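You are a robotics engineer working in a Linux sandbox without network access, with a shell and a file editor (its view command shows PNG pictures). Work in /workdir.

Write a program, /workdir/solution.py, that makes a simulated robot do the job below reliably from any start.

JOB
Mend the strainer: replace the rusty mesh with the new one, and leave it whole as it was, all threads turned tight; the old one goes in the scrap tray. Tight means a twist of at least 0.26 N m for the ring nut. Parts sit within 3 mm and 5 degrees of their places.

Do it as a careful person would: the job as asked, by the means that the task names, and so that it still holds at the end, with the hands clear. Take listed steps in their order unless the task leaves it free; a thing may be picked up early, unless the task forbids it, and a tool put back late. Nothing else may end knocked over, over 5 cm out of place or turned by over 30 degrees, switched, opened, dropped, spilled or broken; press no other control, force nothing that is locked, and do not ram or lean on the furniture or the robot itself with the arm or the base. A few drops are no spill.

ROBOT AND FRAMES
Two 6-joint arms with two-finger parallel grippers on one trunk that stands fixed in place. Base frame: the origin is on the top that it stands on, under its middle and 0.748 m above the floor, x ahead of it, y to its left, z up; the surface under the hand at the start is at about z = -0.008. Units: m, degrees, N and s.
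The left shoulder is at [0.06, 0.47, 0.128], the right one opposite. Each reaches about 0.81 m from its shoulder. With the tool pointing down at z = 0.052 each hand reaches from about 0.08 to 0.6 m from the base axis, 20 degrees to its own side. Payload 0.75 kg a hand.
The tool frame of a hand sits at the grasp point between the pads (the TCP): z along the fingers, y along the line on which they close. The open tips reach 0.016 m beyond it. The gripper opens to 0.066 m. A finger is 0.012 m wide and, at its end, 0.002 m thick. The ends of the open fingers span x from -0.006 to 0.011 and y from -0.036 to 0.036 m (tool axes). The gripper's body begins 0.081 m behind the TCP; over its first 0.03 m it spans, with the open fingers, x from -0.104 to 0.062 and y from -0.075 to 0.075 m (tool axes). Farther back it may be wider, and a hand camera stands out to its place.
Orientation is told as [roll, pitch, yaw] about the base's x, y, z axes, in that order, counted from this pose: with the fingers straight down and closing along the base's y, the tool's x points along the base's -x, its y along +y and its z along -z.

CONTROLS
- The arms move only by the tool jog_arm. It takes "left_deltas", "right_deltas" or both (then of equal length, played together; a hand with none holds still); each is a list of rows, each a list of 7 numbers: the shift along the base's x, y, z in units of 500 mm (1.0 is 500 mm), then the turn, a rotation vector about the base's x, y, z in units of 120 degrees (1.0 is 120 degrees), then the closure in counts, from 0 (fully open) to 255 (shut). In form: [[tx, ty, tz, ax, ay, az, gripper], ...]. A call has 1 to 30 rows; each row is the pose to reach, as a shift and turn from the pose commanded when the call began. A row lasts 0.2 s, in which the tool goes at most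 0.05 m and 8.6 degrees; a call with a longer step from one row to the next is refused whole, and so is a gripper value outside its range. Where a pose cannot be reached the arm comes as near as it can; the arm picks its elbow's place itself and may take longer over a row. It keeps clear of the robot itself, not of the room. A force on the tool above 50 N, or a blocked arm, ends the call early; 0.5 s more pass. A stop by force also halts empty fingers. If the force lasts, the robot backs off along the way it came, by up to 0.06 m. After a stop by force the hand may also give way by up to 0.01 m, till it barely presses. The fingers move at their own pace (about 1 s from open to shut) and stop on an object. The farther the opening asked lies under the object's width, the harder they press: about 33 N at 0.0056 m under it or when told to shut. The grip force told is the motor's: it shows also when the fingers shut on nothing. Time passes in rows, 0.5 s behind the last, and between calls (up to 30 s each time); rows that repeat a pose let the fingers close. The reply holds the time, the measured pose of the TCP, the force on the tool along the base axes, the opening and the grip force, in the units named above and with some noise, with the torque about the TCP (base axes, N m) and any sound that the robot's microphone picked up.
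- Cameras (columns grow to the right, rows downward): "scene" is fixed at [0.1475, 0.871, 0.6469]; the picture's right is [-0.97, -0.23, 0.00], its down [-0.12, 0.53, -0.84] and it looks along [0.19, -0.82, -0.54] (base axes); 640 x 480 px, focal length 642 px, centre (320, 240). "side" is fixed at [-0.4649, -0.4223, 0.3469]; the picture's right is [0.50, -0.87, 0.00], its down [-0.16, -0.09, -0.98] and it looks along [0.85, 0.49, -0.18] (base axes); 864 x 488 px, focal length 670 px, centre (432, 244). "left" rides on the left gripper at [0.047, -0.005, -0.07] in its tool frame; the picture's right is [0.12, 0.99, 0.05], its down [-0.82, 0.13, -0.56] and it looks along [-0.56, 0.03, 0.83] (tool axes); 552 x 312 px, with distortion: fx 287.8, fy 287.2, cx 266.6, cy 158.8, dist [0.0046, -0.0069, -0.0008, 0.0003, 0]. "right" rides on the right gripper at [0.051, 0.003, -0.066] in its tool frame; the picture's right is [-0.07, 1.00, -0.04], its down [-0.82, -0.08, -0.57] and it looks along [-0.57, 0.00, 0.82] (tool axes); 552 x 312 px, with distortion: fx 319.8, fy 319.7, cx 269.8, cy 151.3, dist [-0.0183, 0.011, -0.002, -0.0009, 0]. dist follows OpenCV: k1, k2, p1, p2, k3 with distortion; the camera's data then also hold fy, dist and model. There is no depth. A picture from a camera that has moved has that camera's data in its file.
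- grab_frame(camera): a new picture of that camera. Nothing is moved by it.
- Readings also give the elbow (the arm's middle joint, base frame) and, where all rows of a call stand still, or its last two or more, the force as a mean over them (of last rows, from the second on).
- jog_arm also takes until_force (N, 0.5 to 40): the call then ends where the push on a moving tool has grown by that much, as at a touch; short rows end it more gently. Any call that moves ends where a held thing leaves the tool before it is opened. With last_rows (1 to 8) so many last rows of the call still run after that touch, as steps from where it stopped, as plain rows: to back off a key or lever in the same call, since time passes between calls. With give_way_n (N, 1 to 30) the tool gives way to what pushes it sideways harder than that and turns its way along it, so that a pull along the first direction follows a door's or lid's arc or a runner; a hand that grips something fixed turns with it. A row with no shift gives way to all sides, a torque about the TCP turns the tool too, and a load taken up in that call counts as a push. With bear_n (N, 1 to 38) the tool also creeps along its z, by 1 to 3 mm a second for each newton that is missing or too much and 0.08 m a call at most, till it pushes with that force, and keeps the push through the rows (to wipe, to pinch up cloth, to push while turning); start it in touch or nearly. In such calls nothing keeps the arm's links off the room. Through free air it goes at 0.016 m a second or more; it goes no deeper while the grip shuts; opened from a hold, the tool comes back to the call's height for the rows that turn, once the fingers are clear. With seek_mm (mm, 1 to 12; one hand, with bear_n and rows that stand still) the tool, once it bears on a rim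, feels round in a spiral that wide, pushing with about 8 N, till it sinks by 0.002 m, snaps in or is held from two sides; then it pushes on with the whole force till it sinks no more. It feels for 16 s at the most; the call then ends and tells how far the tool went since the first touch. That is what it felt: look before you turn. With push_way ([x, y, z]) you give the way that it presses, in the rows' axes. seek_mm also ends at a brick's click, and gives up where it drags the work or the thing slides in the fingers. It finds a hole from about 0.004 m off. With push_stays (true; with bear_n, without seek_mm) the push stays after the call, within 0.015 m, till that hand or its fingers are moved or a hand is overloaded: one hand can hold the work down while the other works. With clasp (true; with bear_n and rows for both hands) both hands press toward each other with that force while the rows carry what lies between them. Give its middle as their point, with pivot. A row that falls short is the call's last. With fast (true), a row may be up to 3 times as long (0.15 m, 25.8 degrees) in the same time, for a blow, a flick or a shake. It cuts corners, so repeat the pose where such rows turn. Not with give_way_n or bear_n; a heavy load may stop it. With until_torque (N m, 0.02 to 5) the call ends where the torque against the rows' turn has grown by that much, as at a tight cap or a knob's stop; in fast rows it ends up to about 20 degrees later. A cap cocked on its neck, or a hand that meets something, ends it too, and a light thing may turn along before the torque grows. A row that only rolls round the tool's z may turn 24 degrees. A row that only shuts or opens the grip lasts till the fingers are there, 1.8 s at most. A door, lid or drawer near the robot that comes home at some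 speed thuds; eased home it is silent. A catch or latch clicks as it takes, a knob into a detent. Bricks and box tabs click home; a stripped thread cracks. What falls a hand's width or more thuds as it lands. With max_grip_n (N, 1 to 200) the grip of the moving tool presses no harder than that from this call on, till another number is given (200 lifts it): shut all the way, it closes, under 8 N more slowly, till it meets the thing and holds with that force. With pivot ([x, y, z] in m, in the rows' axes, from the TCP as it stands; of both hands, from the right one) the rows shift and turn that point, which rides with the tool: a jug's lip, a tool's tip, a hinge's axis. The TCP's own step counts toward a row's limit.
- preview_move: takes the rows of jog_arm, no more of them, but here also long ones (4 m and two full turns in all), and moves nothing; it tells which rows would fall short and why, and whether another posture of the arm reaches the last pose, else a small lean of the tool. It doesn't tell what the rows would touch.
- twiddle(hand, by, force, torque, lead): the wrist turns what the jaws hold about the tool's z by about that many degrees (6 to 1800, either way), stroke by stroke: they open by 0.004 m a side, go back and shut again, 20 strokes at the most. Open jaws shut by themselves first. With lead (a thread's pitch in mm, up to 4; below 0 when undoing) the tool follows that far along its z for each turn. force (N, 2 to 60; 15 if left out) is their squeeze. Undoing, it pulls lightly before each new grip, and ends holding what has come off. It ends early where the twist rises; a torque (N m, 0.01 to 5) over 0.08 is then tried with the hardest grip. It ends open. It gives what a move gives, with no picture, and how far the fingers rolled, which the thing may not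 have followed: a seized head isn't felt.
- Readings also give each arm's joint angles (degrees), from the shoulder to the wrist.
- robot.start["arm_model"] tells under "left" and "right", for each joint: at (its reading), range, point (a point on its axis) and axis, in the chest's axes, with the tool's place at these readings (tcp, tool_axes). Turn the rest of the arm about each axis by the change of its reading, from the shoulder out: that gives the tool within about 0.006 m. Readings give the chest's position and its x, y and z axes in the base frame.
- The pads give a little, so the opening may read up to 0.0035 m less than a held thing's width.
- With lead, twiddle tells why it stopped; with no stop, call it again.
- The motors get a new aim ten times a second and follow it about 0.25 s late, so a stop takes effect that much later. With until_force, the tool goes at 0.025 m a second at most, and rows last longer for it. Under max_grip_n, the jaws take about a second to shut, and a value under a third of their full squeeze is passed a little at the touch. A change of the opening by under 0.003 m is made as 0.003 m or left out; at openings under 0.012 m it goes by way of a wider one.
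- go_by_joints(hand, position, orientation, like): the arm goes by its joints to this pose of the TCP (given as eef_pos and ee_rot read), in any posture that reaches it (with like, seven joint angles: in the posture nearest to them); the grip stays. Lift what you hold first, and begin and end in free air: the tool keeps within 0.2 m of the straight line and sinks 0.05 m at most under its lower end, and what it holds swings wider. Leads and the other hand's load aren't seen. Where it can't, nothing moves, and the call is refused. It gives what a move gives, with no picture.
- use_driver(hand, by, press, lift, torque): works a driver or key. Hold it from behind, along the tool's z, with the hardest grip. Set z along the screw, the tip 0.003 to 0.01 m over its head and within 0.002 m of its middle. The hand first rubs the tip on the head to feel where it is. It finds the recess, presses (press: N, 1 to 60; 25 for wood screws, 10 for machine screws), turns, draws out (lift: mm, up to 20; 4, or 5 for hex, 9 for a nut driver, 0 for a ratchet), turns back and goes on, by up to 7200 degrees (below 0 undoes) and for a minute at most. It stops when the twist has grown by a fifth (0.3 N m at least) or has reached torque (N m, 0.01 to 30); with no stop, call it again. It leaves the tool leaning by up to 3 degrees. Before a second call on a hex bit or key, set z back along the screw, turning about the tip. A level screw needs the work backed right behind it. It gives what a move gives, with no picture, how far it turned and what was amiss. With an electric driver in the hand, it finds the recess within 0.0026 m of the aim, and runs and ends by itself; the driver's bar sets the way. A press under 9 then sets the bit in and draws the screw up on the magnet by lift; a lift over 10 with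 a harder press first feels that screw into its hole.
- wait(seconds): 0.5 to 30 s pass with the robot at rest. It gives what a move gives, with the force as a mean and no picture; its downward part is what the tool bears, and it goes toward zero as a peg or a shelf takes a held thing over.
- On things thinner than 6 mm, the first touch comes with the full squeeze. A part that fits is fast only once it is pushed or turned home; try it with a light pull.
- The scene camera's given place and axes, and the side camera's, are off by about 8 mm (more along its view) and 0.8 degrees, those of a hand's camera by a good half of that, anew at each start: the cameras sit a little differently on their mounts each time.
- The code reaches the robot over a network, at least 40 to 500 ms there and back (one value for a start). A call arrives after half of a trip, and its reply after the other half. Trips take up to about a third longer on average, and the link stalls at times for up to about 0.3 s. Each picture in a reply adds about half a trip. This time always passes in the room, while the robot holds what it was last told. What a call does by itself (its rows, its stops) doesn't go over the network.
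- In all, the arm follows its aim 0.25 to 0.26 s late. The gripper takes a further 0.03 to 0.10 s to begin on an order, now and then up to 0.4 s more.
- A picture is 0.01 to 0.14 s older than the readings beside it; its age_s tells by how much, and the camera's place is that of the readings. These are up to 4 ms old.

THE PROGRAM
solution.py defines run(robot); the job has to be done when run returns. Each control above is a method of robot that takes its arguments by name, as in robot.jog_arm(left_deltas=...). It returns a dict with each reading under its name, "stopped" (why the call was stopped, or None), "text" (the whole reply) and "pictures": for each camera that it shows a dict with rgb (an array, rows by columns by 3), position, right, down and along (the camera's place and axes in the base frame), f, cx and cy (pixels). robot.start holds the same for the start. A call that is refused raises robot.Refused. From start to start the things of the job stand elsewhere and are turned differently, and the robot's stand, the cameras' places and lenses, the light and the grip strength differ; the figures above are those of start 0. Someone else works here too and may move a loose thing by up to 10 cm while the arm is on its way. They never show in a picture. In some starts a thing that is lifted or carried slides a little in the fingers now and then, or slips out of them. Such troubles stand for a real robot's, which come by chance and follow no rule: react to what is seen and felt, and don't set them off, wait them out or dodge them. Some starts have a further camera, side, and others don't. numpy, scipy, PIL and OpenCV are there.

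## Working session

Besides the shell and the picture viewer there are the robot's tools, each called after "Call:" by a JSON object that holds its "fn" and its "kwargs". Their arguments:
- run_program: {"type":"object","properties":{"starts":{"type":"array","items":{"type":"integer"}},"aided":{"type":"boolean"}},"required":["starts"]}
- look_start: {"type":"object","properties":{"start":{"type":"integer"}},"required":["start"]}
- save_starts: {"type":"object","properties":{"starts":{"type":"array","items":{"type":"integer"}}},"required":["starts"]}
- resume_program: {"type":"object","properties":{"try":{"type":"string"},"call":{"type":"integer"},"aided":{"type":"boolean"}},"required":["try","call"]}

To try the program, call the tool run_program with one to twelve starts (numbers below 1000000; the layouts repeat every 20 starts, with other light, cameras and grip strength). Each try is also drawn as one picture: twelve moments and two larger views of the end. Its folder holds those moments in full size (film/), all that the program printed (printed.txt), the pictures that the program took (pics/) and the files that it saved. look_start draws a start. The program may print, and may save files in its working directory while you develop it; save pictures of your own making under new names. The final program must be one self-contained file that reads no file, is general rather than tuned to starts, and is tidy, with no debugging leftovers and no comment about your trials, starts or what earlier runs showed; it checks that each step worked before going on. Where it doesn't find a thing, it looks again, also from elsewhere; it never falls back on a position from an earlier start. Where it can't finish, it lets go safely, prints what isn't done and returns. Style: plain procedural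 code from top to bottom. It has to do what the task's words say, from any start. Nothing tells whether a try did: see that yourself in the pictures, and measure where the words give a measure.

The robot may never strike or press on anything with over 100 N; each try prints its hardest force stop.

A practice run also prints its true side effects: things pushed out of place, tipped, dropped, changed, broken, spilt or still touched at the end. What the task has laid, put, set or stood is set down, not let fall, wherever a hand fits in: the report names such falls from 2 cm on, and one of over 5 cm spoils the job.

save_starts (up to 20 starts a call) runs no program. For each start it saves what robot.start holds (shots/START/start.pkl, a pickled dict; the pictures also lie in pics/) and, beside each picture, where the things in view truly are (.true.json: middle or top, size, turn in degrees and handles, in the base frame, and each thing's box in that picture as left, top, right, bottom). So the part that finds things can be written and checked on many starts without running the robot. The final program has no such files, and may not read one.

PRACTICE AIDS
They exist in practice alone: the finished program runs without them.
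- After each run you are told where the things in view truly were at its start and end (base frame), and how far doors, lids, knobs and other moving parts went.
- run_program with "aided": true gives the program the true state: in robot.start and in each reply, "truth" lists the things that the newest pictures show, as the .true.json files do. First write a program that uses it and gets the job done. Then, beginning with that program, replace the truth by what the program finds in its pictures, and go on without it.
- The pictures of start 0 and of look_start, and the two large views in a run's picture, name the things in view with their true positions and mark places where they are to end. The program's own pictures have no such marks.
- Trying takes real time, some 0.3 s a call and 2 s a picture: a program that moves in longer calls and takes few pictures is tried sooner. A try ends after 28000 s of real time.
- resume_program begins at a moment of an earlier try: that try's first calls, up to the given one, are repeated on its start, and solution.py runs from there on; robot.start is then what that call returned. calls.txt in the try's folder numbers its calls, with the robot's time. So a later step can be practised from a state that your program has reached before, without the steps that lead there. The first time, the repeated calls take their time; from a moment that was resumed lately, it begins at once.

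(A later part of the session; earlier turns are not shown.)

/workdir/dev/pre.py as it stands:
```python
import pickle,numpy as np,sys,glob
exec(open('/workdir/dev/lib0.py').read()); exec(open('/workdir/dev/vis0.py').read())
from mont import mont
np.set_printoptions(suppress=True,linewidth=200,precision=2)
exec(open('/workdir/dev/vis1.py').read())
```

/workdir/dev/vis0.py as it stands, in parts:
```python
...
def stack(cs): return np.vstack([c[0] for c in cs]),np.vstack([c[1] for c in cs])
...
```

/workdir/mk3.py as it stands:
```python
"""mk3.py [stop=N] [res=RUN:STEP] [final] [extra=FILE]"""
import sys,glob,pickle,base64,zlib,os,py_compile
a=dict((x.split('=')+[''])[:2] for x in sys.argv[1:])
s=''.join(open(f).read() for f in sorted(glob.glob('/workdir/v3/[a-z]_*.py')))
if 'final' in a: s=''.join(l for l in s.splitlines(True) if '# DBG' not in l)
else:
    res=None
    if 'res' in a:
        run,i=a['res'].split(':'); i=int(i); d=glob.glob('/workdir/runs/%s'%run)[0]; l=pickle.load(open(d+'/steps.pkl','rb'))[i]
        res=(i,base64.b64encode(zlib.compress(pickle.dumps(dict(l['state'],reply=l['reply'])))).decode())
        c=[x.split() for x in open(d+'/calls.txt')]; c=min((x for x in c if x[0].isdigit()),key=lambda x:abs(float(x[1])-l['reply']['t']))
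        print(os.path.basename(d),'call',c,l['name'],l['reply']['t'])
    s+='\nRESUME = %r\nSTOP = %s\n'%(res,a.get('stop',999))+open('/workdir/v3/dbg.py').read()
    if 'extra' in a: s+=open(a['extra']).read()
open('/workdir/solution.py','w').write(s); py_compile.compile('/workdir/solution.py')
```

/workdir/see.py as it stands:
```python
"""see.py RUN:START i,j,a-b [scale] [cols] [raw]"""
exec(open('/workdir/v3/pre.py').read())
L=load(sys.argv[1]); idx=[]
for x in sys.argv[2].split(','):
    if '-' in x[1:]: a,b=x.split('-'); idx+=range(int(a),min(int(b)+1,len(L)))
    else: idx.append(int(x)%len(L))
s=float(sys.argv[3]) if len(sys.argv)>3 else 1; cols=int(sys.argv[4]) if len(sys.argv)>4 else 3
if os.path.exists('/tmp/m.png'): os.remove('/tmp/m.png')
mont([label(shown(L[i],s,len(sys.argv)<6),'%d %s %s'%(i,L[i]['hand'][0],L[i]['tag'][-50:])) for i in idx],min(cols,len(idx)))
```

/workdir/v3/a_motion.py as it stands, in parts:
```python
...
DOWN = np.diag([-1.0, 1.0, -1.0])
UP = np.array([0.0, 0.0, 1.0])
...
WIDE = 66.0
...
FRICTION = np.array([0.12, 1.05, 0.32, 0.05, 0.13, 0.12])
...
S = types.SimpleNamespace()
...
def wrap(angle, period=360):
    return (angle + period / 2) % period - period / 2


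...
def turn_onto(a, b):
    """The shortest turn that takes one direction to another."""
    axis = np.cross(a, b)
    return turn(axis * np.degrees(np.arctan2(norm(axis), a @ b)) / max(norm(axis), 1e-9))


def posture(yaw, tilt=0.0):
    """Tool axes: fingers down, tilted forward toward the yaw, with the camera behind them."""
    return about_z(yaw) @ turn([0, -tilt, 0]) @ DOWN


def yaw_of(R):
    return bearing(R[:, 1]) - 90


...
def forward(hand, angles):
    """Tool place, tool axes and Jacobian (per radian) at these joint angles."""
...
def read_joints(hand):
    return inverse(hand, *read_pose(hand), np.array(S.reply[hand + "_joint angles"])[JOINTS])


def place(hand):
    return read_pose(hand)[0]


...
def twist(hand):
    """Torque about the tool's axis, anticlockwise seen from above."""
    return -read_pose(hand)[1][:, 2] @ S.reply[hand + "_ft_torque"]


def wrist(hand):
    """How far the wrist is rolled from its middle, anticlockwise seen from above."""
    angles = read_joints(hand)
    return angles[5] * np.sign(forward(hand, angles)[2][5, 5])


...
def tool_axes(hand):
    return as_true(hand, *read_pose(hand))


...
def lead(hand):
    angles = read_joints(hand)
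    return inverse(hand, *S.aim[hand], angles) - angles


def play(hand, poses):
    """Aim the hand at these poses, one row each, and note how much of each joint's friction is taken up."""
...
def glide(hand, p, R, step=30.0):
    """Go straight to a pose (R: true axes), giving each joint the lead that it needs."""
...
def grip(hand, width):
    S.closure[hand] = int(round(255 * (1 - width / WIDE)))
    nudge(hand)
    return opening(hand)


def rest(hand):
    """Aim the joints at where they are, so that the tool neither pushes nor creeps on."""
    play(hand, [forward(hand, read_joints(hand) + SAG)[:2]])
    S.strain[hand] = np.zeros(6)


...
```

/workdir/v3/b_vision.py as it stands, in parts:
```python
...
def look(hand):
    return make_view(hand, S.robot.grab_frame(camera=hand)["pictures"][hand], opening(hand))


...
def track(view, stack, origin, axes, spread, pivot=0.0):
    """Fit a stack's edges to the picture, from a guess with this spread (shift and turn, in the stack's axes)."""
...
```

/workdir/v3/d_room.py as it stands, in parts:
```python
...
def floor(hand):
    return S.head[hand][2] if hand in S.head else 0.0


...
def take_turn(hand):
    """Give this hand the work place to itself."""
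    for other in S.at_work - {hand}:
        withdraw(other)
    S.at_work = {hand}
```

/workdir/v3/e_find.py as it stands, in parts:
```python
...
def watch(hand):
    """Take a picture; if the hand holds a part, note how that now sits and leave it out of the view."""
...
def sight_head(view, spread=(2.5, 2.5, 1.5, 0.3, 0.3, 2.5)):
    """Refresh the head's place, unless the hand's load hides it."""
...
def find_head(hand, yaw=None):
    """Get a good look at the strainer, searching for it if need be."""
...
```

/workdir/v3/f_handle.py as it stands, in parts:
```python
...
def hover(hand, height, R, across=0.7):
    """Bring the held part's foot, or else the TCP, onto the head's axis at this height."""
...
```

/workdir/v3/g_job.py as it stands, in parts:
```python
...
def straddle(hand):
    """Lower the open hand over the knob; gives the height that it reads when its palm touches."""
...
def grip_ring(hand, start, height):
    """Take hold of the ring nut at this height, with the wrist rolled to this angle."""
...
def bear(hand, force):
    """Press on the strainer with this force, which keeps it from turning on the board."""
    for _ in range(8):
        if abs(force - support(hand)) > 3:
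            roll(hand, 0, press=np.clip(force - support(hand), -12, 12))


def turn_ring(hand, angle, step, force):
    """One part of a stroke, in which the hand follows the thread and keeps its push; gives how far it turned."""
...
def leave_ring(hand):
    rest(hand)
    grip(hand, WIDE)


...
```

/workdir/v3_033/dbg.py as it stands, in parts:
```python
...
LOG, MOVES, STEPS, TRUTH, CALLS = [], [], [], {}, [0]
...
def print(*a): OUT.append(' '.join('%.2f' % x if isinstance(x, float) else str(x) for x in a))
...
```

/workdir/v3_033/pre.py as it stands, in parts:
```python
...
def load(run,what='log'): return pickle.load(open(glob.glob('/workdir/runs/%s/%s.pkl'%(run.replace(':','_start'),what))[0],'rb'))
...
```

View /tmp/m.png

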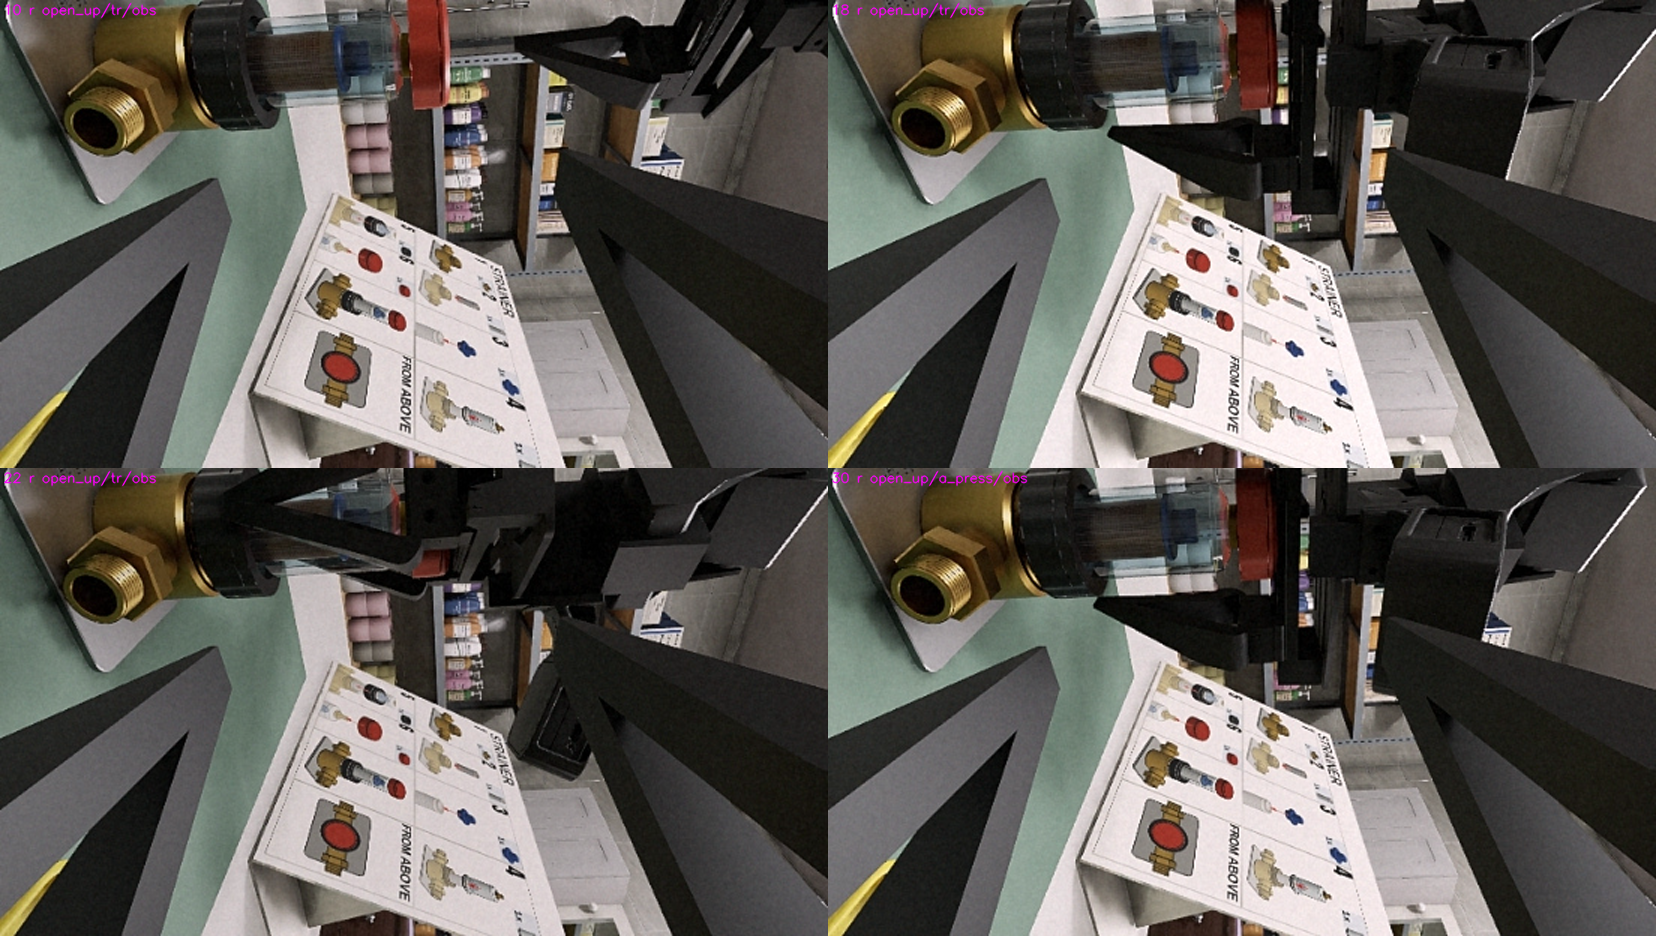

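```bash
cd /workdir && python3 - <<'E'
exec(open('/workdir/v3/pre.py').read())
M=load('038:3','moves'); L=load('038:3')
for a,b in ((36,41),(53,58),(69,74)):
    print([ (j,L[j].get('note'),L[j]['reply']['right_eef_pos'],L[j]['reply']['right_contact_force']) for j in range(a,b) if L[j].get('note')])
    print(*['%.0f:%.2f/%.0f,%.0f,%.0f z%.1f'%(m['q1'][5],m['tw'],*m['F'],(m['p']-m['head'])[2]) for m in M[L[a]['move']:L[b]['move']] if 'turn_ring' in m['by']][26:48])
E
python3 see.py 038:3 39,56,72,87 1.5 2 raw
```

```text
[(36, 'a_press 40', [0.2446, -0.0854, 0.1348], [0.1, -0.2, -1.7]), (40, 'end', [0.2446, -0.0853, 0.1348], [-0.4, 0.4, -2.1])]
-107:0.06/-0,0,12 z79.5 -108:0.05/-0,-1,14 z79.5 -111:0.02/1,2,12 z79.5 -112:0.02/-1,1,9 z79.5 -115:0.01/-1,1,12 z79.5 -117:-0.01/1,2,9 z79.5 -119:0.02/1,-1,14 z79.3 -121:0.00/-0,2,11 z79.3 -123:0.02/-0,1,10 z79.3 -125:0.04/-0,-1,17 z79.3 -126:-0.01/-1,2,6 z79.3 -129:0.01/0,0,10 z79.3 -131:-0.01/-0,1,10 z79.3 -129:-0.07/0,-3,14 z79.3 -125:-0.08/0,-2,14 z79.3 -122:-0.11/1,-5,17 z79.3 -119:-0.02/-0,-1,8 z79.3 -117:-0.28/0,-1,11 z79.3 -115:-0.29/-1,0,12 z79.3 -111:-0.03/-0,-5,18 z79.3 -107:-0.05/2,-4,11 z79.3 -105:-0.05/1,-3,13 z79.3
[(53, 'a_feel 40', [0.2446, -0.0853, 0.1349], [0.8, -0.5, -1.8]), (56, 'end', [0.2446, -0.0853, 0.1349], [-0.1, -0.3, -1.9]), (57, 'tested', [0.2446, -0.0853, 0.135], [0.0, 0.0, -1.2])]
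-106:0.00/1,1,11 z79.7 -107:-0.01/3,-4,13 z79.7 -109:0.01/1,1,11 z79.7 -112:0.00/1,-0,12 z79.7 -113:0.00/2,-0,12 z79.7 -116:0.00/0,-1,12 z79.7 -118:-0.05/-0,-0,13 z79.7 -120:0.03/1,0,13 z79.6 -122:0.00/1,1,11 z79.6 -124:0.02/2,-1,12 z79.6 -125:0.01/-1,1,13 z79.6 -126:0.42/3,-2,14 z79.6 -126:0.89/0,-1,14 z79.6 -126:0.21/2,0,12 z79.6 -124:-0.08/2,-1,13 z79.6 -121:-0.08/0,-0,13 z79.6 -118:-0.06/1,-2,16 z79.6 -115:-0.03/1,-1,12 z79.6 -112:-0.04/1,-1,8 z79.8 -109:-0.03/1,-3,15 z79.8 -106:-0.04/0,-2,10 z79.8 -103:-0.04/-0,-2,13 z79.8
[(69, 'a_press 20', [0.2446, -0.0853, 0.135], [0.0, 0.2, -0.7]), (72, 'end', [0.2446, -0.0853, 0.135], [0.5, 0.4, -2.1]), (73, 'tested', [0.2446, -0.0853, 0.1351], [0.5, 0.7, -1.8])]
-107:0.04/-1,-0,7 z79.7 -108:0.06/2,-2,10 z79.6 -111:-0.03/-0,-0,12 z79.6 -113:-0.01/1,-1,10 z79.6 -115:-0.01/2,-0,13 z79.5 -117:-0.01/0,1,11 z79.5 -119:-0.03/2,-1,13 z79.5 -121:-0.03/-0,2,11 z79.5 -123:-0.02/3,-1,13 z79.5 -125:0.01/0,1,11 z79.5 -126:0.10/2,-2,15 z79.5 -127:0.61/-0,0,12 z79.5 -127:0.06/0,-0,12 z79.5 -124:-0.05/-1,-1,12 z79.5 -121:-0.10/-2,2,9 z79.5 -117:-0.05/0,-1,14 z79.5 -114:-0.08/-0,-1,14 z79.5 -112:-0.11/1,-2,16 z79.5 -109:-0.04/0,-1,15 z79.5 -105:-0.05/0,-3,14 z79.5 -103:-0.04/2,-3,14 z79.5 -100:-0.07/1,-2,8 z79.6
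```

View /tmp/m.png

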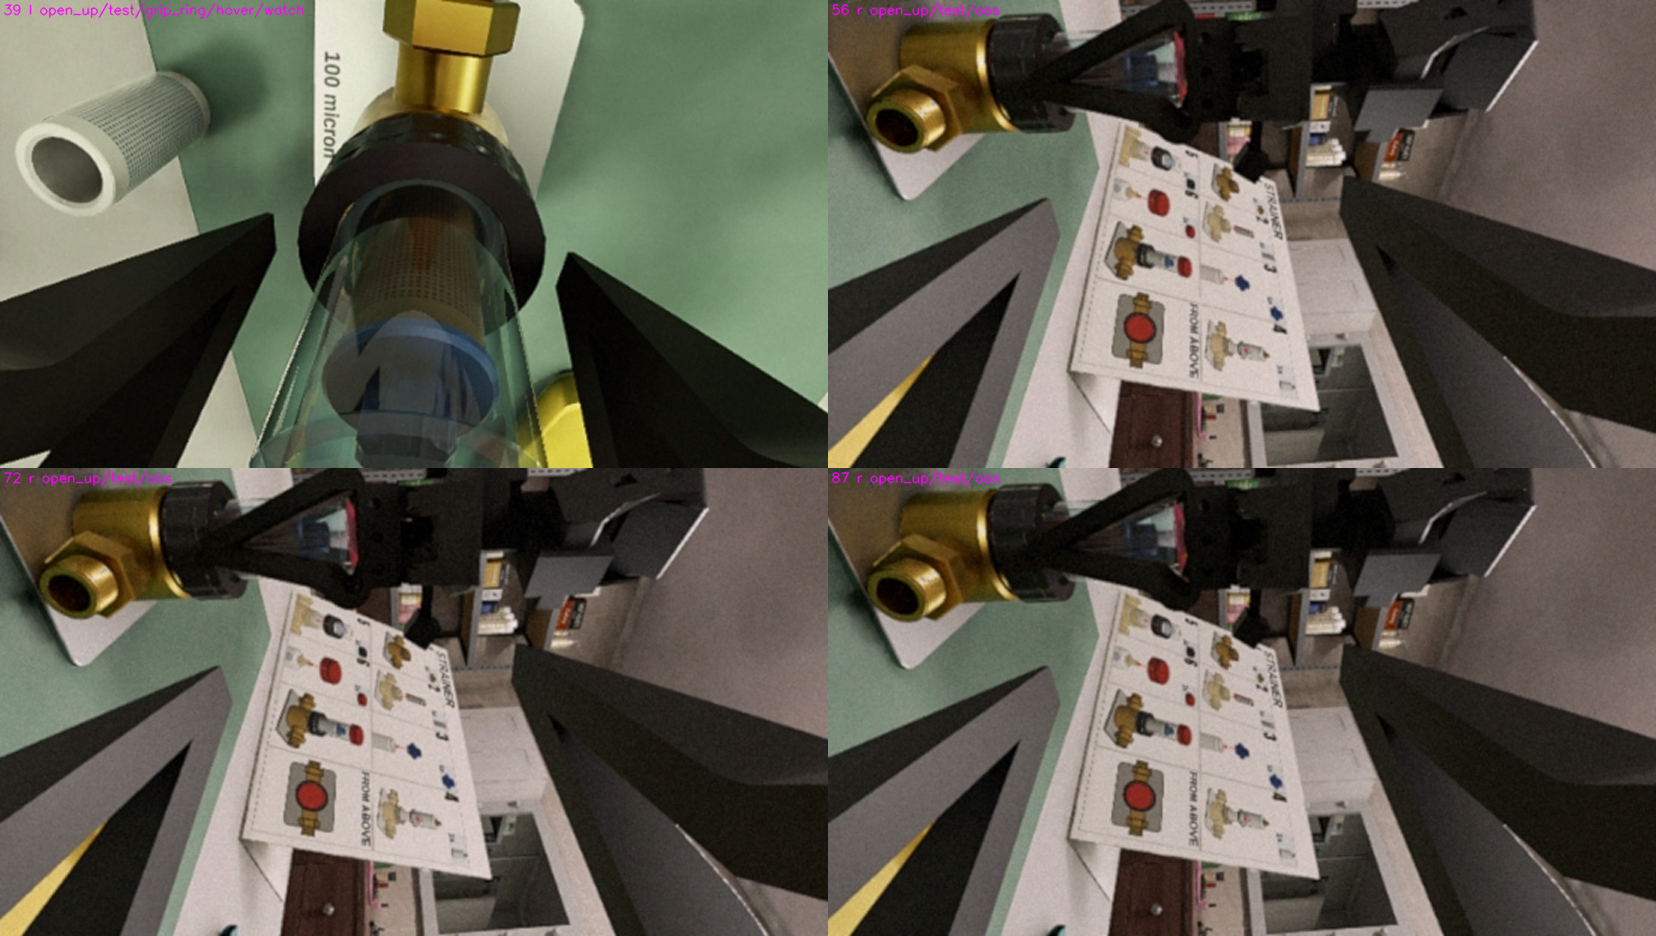

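```bash
cd /workdir && cat > xp/seat4.py <<'E'

def obs(tag):
    look('right'); LOG[-1]['note']=tag; LOG[-1]['F']=S.reply['left_contact_force']
def tr(tag):
    obs(tag); g=lambda n: TRUTH[n]; h=g('strainer head'); a=wrap(g('ring nut')['yaw']-h['yaw'])
    print(tag, 'L',len(LOG)-1,'ring', a, 'bowl', wrap(g('strainer bowl')['yaw']-h['yaw']), 'knob', wrap(g('drain knob')['yaw']-h['yaw']), 'head', h['yaw'], np.round((np.array(g('strainer bowl')['centre'])-h['centre'])*1000))
    return a
def flex(hand, shift):
    angles, run = read_joints(hand), np.zeros(6)
    run[3:5] = np.degrees(np.linalg.solve(forward(hand, angles)[2][:2, 3:5], shift[:2]))
    uptake = np.where(np.abs(run) > 0.015, np.sign(run) * FRICTION - S.strain[hand], 0)
    play(hand, [forward(hand, angles + lead(hand) + run + uptake)[:2]] * 2)
def ring_off(hand,note):
    view=watch(hand); LOG[-1]['note']=note
    fit=track(view,{'ring':-10},S.head[hand]+(S.stack['ring']+10)*UP,np.eye(3),(1.5,1.5,1,.1,.1,.01))
    return view.tool.T@(fit.origin-view.tcp)
def test(hand,palm,a):
    grip_ring(hand,W[0],palm+3.6); bear(hand,10); rec=['y %.2f'%ring_off(hand,'ring')[1]]
    if a>40: a+=turn_ring(hand,20-a,10,10)
    n=0
    while a>-45 and n<9 and twist(hand)<.5:
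        a+=turn_ring(hand,-2,15,12); n+=twist(hand)>.17
        if twist(hand)>.15: rec.append('%.0f:%.2f'%(a,twist(hand)))
    rec.append('|')
    while a<15:
        a+=turn_ring(hand,3,15,12)
        if twist(hand)<-.15: rec.append('%.0f:%.2f'%(a,twist(hand)))
    turn_ring(hand,100-a,10,8); rec.append('y %.2f'%ring_off(hand,'ring')[1])
    leave_ring(hand); print('  test',*rec)
W=[0]
def neutral(hand,h,yaw=-90):
    R=posture(yaw); glide(hand,np.r_[place(hand)[:2],floor(hand)+92],posture(yaw_of(tool_axes(hand)))); glide(hand,np.r_[place(hand)[:2],floor(hand)+92],R)
    sight_head(watch(hand), (3, 3, 1.5, 0.5, 0.5, 6)); hover(hand,h,R,.7); W[0]=wrist(hand); return R
def pinch(hand,yaw,want,width):
    R=neutral(hand,89,yaw); rest(hand); rec=[]
    for _ in range(8):
        off=ring_off(hand,'servo')[1]-want; rec.append(off)
        if abs(off)<.08: break
        flex(hand,0.8*off*R[:,1])
    w=grip(hand,width); print('  pinch',*rec,'w',w,'held',ring_off(hand,'held')[1],S.reply['left_contact_force']); grip(hand,WIDE)
def open_up():
    hand=S.worker; take_turn(hand); find_head(hand)
    facing=turn_onto(-UP,np.array([0,1.,0]))@DOWN; p=S.head['right']+[-50,-150,135]
    glide('right',p+[0,-60,100],facing); glide('right',p+[0,-40,0],facing); glide('right',p,facing); rest('right'); tr('virgin')
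    palm=straddle(hand); neutral(hand,85); a=tr('start'); test(hand,palm,a)
    for want,width in ((0,37),(0,30),(0.3,37),(0,37),(-.3,37),(0,30),(.6,37),(0,39)):
        pinch(hand,-180,0,width); pinch(hand,-90,want,width); a=tr('want %s %d'%(want,width)); test(hand,palm,a)
    raise SystemError
E
python3 mk3.py extra=xp/seat4.py
```

```text
(no output)
```

Call:
{"fn": "run_program", "kwargs": {"starts": [0,1,3], "aided": true}}

```text
start 0: the program ran to its end; ended at 1378 s after 1160 calls; force stops 0; side effects: none; picture: runs/039_start0/film.png
truly, at the start (base frame, m): new mesh middle [0.179, -0.057, 0.028], turned 170.0 degrees; swirl plug middle [0.251, 0.028, 0.104], turned -91.0 degrees; strainer bowl middle [0.251, 0.028, 0.098], turned -91.0 degrees; ring nut middle [0.251, 0.028, 0.057], turned -91.0 degrees; drain knob middle [0.251, 0.028, 0.142], turned -91.0 degrees; rusty mesh middle [0.251, 0.028, 0.074], turned -91.0 degrees; scrap top [0.351, -0.157, 0.004], turned 83.0 degrees; strainer head middle [0.251, 0.028, 0.03], turned -91.0 degrees; strainer board middle [0.312, 0.033, -0.004], turned -95.0 degrees; scrap tray middle [0.351, -0.157, 0.011], turned 83.0 degrees; teal t-shirt middle [0.581, -0.168, 0.024], its own corners (two of the hem, then the upper outer ends) [[0.66, -0.171, -0.006], [0.587, -0.172, -0.006], [0.541, -0.065, -0.007], [0.628, -0.249, -0.007]], the middle of its top edge [0.499, -0.137, -0.003], 20% lying open; strainer leaflet middle [0.627, 0.222, 0.125], turned -100.0 degrees
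truly, at the end (base frame, m): new mesh middle [0.179, -0.058, 0.028], turned 170.0 degrees; swirl plug middle [0.256, 0.03, 0.104], turned -94.0 degrees; strainer bowl middle [0.256, 0.03, 0.098], turned -94.0 degrees; ring nut middle [0.256, 0.029, 0.057], turned 11.0 degrees; drain knob middle [0.256, 0.03, 0.142], turned -94.0 degrees; rusty mesh middle [0.256, 0.03, 0.074], turned -94.0 degrees; scrap top [0.352, -0.157, 0.004], turned 83.0 degrees; strainer head middle [0.256, 0.029, 0.03], turned -92.0 degrees; strainer board middle [0.313, 0.033, -0.004], turned -95.0 degrees; scrap tray middle [0.352, -0.157, 0.011], turned 83.0 degrees; teal t-shirt middle [0.581, -0.168, 0.024], its own corners (two of the hem, then the upper outer ends) [[0.66, -0.171, -0.006], [0.587, -0.172, -0.006], [0.541, -0.065, -0.007], [0.628, -0.249, -0.007]], the middle of its top edge [0.499, -0.137, -0.003], 20% lying open; strainer leaflet middle [0.627, 0.222, 0.125], turned -100.0 degrees
Trouble: the strainer is not where it was.
END Traceback (most recent call last):
  File "solution.py", line 1708, in run
    try: _run(robot)
         ~~~~^^^^^^^
  File "solution.py", line 1650, in run
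    if stuck or not attempt(step, *arguments):
                    ~~~~~~~^^^^^^^^^^^^^^^^^^
  File "solution.py", line 1698, in attempt
   steps 2 t 1378.2 L 237 M 922

start 1: the program ran to its end; ended at 1693 s after 1207 calls; force stops 0; side effects: none; picture: runs/039_start1/film.png
truly, at the start (base frame, m): new mesh middle [0.253, -0.095, 0.035], turned 156.0 degrees; swirl plug middle [0.211, 0.106, 0.112], turned -94.0 degrees; strainer bowl middle [0.211, 0.106, 0.105], turned -94.0 degrees; ring nut middle [0.211, 0.106, 0.064], turned -94.0 degrees; drain knob middle [0.211, 0.106, 0.149], turned -94.0 degrees; rusty mesh middle [0.211, 0.106, 0.081], turned -94.0 degrees; scrap top [0.361, -0.063, 0.012], turned 101.0 degrees; scrap tray middle [0.361, -0.063, 0.019], turned 101.0 degrees; strainer leaflet middle [0.529, 0.331, 0.132], turned -85.0 degrees; strainer head middle [0.211, 0.106, 0.038], turned -94.0 degrees; strainer board middle [0.282, 0.099, 0.004], turned -79.0 degrees; teal t-shirt middle [0.598, -0.015, 0.032], its own corners (two of the hem, then the upper outer ends) [[0.674, 0.005, 0.001], [0.605, -0.017, 0.001], [0.53, 0.072, 0.001], [0.667, -0.08, 0.001]], the middle of its top edge [0.511, -0.009, 0.005], 20% lying open
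truly, at the end (base frame, m): new mesh middle [0.254, -0.093, 0.035], turned 156.0 degrees; swirl plug middle [0.223, 0.121, 0.112], turned -96.0 degrees; strainer bowl middle [0.224, 0.121, 0.105], turned -90.0 degrees; ring nut middle [0.223, 0.121, 0.065], turned 7.0 degrees; drain knob middle [0.224, 0.121, 0.149], turned -90.0 degrees; rusty mesh middle [0.223, 0.121, 0.081], turned -96.0 degrees; strainer head middle [0.223, 0.121, 0.038], turned -96.0 degrees; strainer board middle [0.283, 0.101, 0.004], turned -79.0 degrees; scrap tray middle [0.361, -0.062, 0.019], turned 101.0 degrees; sock airer board middle [0.194, 0.082, -0.254], turned -79.0 degrees; strainer leaflet middle [0.529, 0.331, 0.132], turned -85.0 degrees; teal t-shirt middle [0.598, -0.015, 0.032], its own corners (two of the hem, then the upper outer ends) [[0.674, 0.005, 0.001], [0.605, -0.017, 0.001], [0.53, 0.072, 0.001], [0.667, -0.08, 0.001]], the middle of its top edge [0.511, -0.009, 0.005], 20% lying open; sock airer arm middle [0.162, 0.393, -0.245], turned -79.0 degrees; sock airer arm middle [0.221, 0.405, -0.245], turned -79.0 degrees; sock airer arm middle [0.103, 0.381, -0.245], turned -79.0 degrees
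Trouble: row 1 steps farther than a row can; nothing moved.
END Traceback (most recent call last):
  File "solution.py", line 1708, in run
    try: _run(robot)
         ~~~~^^^^^^^
  File "solution.py", line 1650, in run
    if stuck or not attempt(step, *arguments):
                    ~~~~~~~^^^^^^^^^^^^^^^^^^
  File "solution.py", line 1698, in attempt
   steps 2 t 1692.5 L 269 M 937

start 3: the program ran to its end; ended at 887 s after 788 calls; force stops 0; side effects: none; picture: runs/039_start3/film.png
truly, at the start (base frame, m): new mesh middle [0.17, 0.067, 0.029], turned 51.0 degrees; swirl plug middle [0.259, 0.061, 0.105], turned -91.0 degrees; strainer bowl middle [0.259, 0.061, 0.099], turned -91.0 degrees; ring nut middle [0.259, 0.061, 0.057], turned -91.0 degrees; drain knob middle [0.259, 0.061, 0.142], turned -91.0 degrees; rusty mesh middle [0.259, 0.061, 0.075], turned -91.0 degrees; scrap top [0.374, -0.094, 0.005], turned -16.0 degrees; strainer head middle [0.259, 0.061, 0.031], turned -91.0 degrees; scrap tray middle [0.374, -0.094, 0.012], turned -16.0 degrees; strainer board middle [0.316, 0.061, -0.003], turned -85.0 degrees; strainer leaflet middle [0.59, 0.322, 0.126], turned -78.0 degrees; teal t-shirt middle [0.617, -0.088, 0.025], its own corners (two of the hem, then the upper outer ends) [[0.696, -0.076, -0.006], [0.625, -0.091, -0.006], [0.56, 0.006, -0.006], [0.679, -0.16, -0.006]], the middle of its top edge [0.532, -0.072, -0.002], 20% lying open
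truly, at the end (base frame, m): new mesh middle [0.123, 0.046, 0.006], turned 97.0 degrees; swirl plug middle [0.234, 0.087, 0.105], turned 117.0 degrees; strainer bowl middle [0.233, 0.088, 0.099], turned 128.0 degrees; ring nut middle [0.233, 0.087, 0.058], turned -133.0 degrees; drain knob middle [0.233, 0.088, 0.142], turned 117.0 degrees; rusty mesh middle [0.234, 0.087, 0.075], turned 118.0 degrees; scrap top [0.374, -0.095, 0.005], turned -15.0 degrees; scrap tray middle [0.374, -0.095, 0.012], turned -15.0 degrees; strainer head middle [0.233, 0.087, 0.031], turned 127.0 degrees; strainer board middle [0.315, 0.059, -0.003], turned -85.0 degrees; teal t-shirt middle [0.617, -0.088, 0.025], its own corners (two of the hem, then the upper outer ends) [[0.696, -0.076, -0.006], [0.625, -0.091, -0.006], [0.56, 0.006, -0.006], [0.679, -0.16, -0.006]], the middle of its top edge [0.532, -0.072, -0.002], 20% lying open; strainer leaflet middle [0.59, 0.322, 0.126], turned -78.0 degrees
Trouble: the strainer is not where it was.
Trouble: the left arm was stopped: stopped in row 3 (left hand): the arm was blocked (hand on something outside); the commanded pose is now the measured one.
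Trouble: the left arm was stopped: stopped in row 3 (left hand): the arm was blocked (hand on something outside); the commanded pose is now the measured one.
Trouble: row 2 steps farther than a row can; nothing moved.
Trouble: row 1 steps farther than a row can; nothing moved.
Not done: open the strainer.
Not done: draw the plug.
Not done: take the old mesh out.
Not done: put the old mesh in the tray.
Not done: fit the new mesh.
Not done: fit the plug.
Not done: press the plug home.
Not done: fit the bowl.
Not done: tighten the ring nut. steps 3 t 887.2 L 149 M 633
```

```bash
cd /workdir && for s in 0 1 3; do echo "=== $s"; grep -v '^grip\|^skew\|^   \|^END\|File\|^tested\|^#\|^palm' runs/039_start$s/out.txt | sed 's/\.00//g; s/0\.\([0-9]\)/.\1/g; s/  */ /g' | cut -c1-200; done
```

```text
=== 0
virgin L 10 ring 0 bowl 0 knob 0 head -91 [ 0. 0. 68.]
start L 18 ring 0 bowl 0 knob 0 head -91 [ 0. 0. 68.]
 test y -.02 -0:.42 -1:.68 | 0:-.32 3:-.29 7:-.28 y .20
Trouble: the strainer is not where it was.
virgin L 29 ring 101 bowl 0 knob 0 head -92 [ 0. 0. 68.]
start L 37 ring 101 bowl 0 knob 0 head -92 [ 0. 0. 68.]
 test y .05 | y -.10
 pinch .27 .14 .12 .13 .14 .13 .05 w 38.70 held -.84 [.2, -.3, -.6]
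 pinch .46 .42 .01 w 38.70 held -.15 [-1.3, 3.7, .0]
want 0 37 L 59 ring 103 bowl -1 knob -1 head -92 [ 0. -1. 68.]
 test y .03 | y .10
 pinch .73 .65 .65 -1.34 -1.58 .16 .32 -1.06 w 38.10 held 1.01 [.0, 1.4, .5]
 pinch .19 .41 .37 .37 .36 -.99 -.35 .80 w 38.10 held .50 [-1.1, 1.3, .9]
want 0 30 L 86 ring 102 bowl -1 knob -1 head -92 [ 0. 1. 68.]
 test y -.13 | y -.05
 pinch -.16 -.16 -.16 -.16 -.16 -.16 -.08 w 38.70 held .02 [1.2, -2.7, .0]
 pinch .01 w 38.70 held .50 [.6, 1.3, .9]
want .3 37 L 105 ring 103 bowl -1 knob -1 head -92 [-1. 0. 68.]
 test y -0 | y .02
 pinch -.88 -.89 1.50 -.51 -.51 -1.22 -.86 1.93 w 38.70 held -.19 [.1, -.5, 1.3]
 pinch .72 .72 .71 -1.32 -.52 .35 -.09 -.11 w 38.70 held -.06 [-.3, 2.0, -.6]
want 0 37 L 132 ring 103 bowl -1 knob -1 head -92 [ 1. 0. 68.]
 test y 0 3:.24 2:.32 -0:.30 -2:.38 -3:.64 | -1:-.32 2:-.32 y .11
 pinch -1 -1 1.01 .52 .52 .50 .50 -2 w 38.70 held -.52 [.9, -.9, .8]
 pinch -.29 -.29 .37 .20 .19 .17 -.14 -.32 w 38.70 held -.49 [.3, .7, -.2]
want -.3 37 L 159 ring 103 bowl -1 knob -1 head -92 [ 1. -1. 68.]
 test y -.03 | y -.02
 pinch -.41 -.40 -.30 -.30 1.13 .07 w 38.10 held -.84 [1.7, -2.2, 2.7]
 pinch .57 .56 .55 -1.66 -.95 .90 .90 .76 w 38.10 held -.52 [-1.4, 1.7, .7]
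want 0 30 L 184 ring 102 bowl -2 knob -2 head -92 [ 0. 0. 68.]
 test y .02 | y .06
 pinch -.68 -.66 .90 .25 .22 .22 .20 -.26 w 38.70 held -.36 [-1.5, 3.1, .8]
 pinch -.23 .41 .25 -.32 -.43 .95 .82 -.93 w 38.70 held .49 [-1.3, 1.4, -.4]
want .6 37 L 211 ring 102 bowl -2 knob -2 head -92 [ 0. -1. 68.]
 test y -.11 | y -.03
 pinch -.03 w 39.10 held .15 [-1.6, 1.4, -1.4]
 pinch .23 .23 -.22 .35 .16 .17 .17 .15 w 39.10 held .08 [-.6, 1.4, .2]
want 0 39 L 232 ring 103 bowl -2 knob -2 head -92 [ 0. 0. 68.]
 test y .02 2:.29 -1:.26 -2:.46 -4:.61 | -1:-.36 y .15
SystemError

=== 1
virgin L 13 ring 0 bowl 0 knob 0 head -94 [ 0. 0. 67.]
start L 21 ring 0 bowl 0 knob 0 head -94 [ 0. 0. 67.]
 test y .20 -0:.47 -0:.80 | 0:-.37 3:-.35 6:-.34 y -.04
 pinch 12.14 1.94 7.48 3.90 3.03 1.80 -.48 -.46 w 37.90 held -8.52 [-4.2, -4.7, 2.6]
Trouble: row 1 steps farther than a row can; nothing moved.
virgin L 51 ring 100 bowl 6 knob 6 head -95 [ 1. -1. 67.]
start L 59 ring 100 bowl 6 knob 6 head -95 [ 0. -1. 67.]
 test y .19 | y .13
 pinch -1.25 -.56 1.74 -.50 -.37 -.35 .15 .13 w 38.70 held .03 [.3, -.4, -.4]
 pinch .35 .36 .35 .36 -1.07 -.60 .79 .37 w 38.50 held -.80 [.8, -2.5, .4]
want 0 37 L 86 ring 102 bowl 6 knob 6 head -95 [ 1. 0. 67.]
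 test y .12 | y .15
 pinch -.58 -.44 1.36 .68 -.02 w 38.10 held -.85 [-.4, .8, 2.2]
 pinch -.33 -.29 -.29 -.30 1.34 .88 -.42 -.24 w 38.10 held .49 [.6, -2.0, .2]
want 0 30 L 110 ring 102 bowl 6 knob 6 head -95 [-1. -1. 67.]
 test y .12 | y .05
 pinch -.75 -.52 -.51 -0 w 38.70 held .66 [.6, -1.9, 1.5]
 pinch -.32 .40 .34 -.81 .48 .03 w 38.70 held .02 [.8, -1.1, -.4]
want .3 37 L 131 ring 104 bowl 6 knob 6 head -96 [ 0. 0. 67.]
 test y .20 | y .19
 pinch -.65 -.48 -.46 .12 .26 .24 .24 .25 w 38.50 held -.19 [.1, -1.6, .8]
 pinch -.15 .61 .60 -.43 -.71 .78 .36 -.82 w 38.70 held .51 [-.8, .3, .5]
want 0 37 L 158 ring 101 bowl 6 knob 6 head -96 [-1. 0. 67.]
 test y .10 | y .24
 pinch -.11 -.12 -.08 -.08 -.08 w 38.70 held .99 [-.5, -.2, .3]
 pinch .45 .22 -1.01 .14 .14 .14 .14 -.23 w 38.50 held -.23 [1.5, -1.7, .4]
want -.3 37 L 183 ring 101 bowl 6 knob 6 head -95 [ 0. 0. 67.]
 test y .33 | y .21
 pinch -.49 -.16 -.16 -.16 -.15 -.14 -.12 .77 w 37.90 held -.17 [1.6, -2.2, 1.0]
 pinch -.88 -.13 -.12 1.06 .62 -.97 -.34 -.34 w 37.90 held .10 [1.0, .3, .1]
want 0 30 L 210 ring 100 bowl 5 knob 5 head -94 [ 0. 0. 67.]
 test y .28 8:.30 6:.30 4:.31 2:.34 -0:.34 -2:.34 -3:.56 | -1:-.33 1:-.38 5:-.34 8:-.29 y .16
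 pinch -.95 -.36 -.36 -.35 -.34 -.35 -.34 1.01 w 38.50 held .72 [.1, -.9, .6]
 pinch -1.33 -.46 -.46 -.24 -.23 .86 .84 .48 w 38.50 held .55 [.3, 1.4, .4]
want .6 37 L 237 ring 102 bowl 6 knob 6 head -94 [-1. 1. 67.]
 test y -.04 | y -.14
 pinch -.70 -.32 .27 .17 .18 .17 .17 .17 w 39.40 held -.06 [.4, -2.5, 1.0]
 pinch .12 .12 .12 .13 .12 .12 .11 .12 w 39.40 held -.08 [.2, .0, -.4]
want 0 39 L 264 ring 103 bowl 6 knob 6 head -95 [ 0. 0. 67.]
 test y .25 10:.24 8:.31 6:.31 4:.30 2:.33 -0:.36 -2:.42 -3:.63 | -1:-.37 1:-.36 4:-.33 7:-.32 y .09
SystemError

=== 3
virgin L 10 ring 0 bowl 0 knob 0 head -91 [ 0. 0. 68.]
start L 20 ring 1 bowl 0 knob 0 head -91 [ 0. 0. 68.]
 test y -.13 0:.44 0:.76 | 2:-.28 4:-.26 8:-.24 y -.12
 pinch 13.21 17.95 9.48 4.41 2.29 -1.57 -1.75 .64 w 38.90 held -4.95 [1.0, -3.5, -1.9]
Trouble: the strainer is not where it was.
Trouble: the left arm was stopped: stopped in row 3 (left hand): the arm was blocked (hand on something outside); the commanded pose is now the measured one.
Trouble: the left arm was stopped: stopped in row 3 (left hand): the arm was blocked (hand on something outside); the commanded pose is now the measured one.
virgin L 45 ring 95 bowl -11 knob -12 head 87 [-1. 0. 68.]
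start L 53 ring 95 bowl -11 knob -12 head 87 [-1. 0. 68.]
 test y -.04 -13:.16 -13:.69 | y -.01
 pinch -.63 .72 .72 .21 -.56 -.03 w 37.60 held -.20 [1.8, -1.8, .1]
 pinch .40 .40 -.48 .13 -.09 -.10 -.10 -.15 w 37.60 held .18 [.3, -1.5, .5]
want 0 37 L 78 ring 102 bowl -12 knob -12 head 87 [ 0. 0. 68.]
 test y -.23 -13:.39 -13:.80 | y -.14
 pinch .43 .09 -.31 -.53 1.89 -1.34 -.71 1.68 w 37 held -.27 [-.9, -.7, .8]
 pinch .42 .42 -1.26 .44 -.03 w 37.20 held .12 [.3, .4, .0]
want 0 30 L 102 ring 104 bowl -12 knob -12 head 86 [ 0. 0. 68.]
Trouble: row 2 steps farther than a row can; nothing moved.
virgin L 109 ring -41 bowl -6 knob 2 head 114 [ 0. 0. 68.]
start L 118 ring -41 bowl -6 knob 2 head 114 [ 0. 0. 68.]
 test y -.08 | y -.20
 pinch 14.45 12.37 6.16 6.29 1.96 -.88 -2.10 -.49 w 37.60 held -.95 [-2.2, -.3, .6]
Trouble: row 1 steps farther than a row can; nothing moved.
Not done: open the strainer.
Not done: draw the plug.
Not done: take the old mesh out.
Not done: put the old mesh in the tray.
Not done: fit the new mesh.
Not done: fit the plug.
Not done: press the plug home.
Not done: fit the bowl.
Not done: tighten the ring nut.
```

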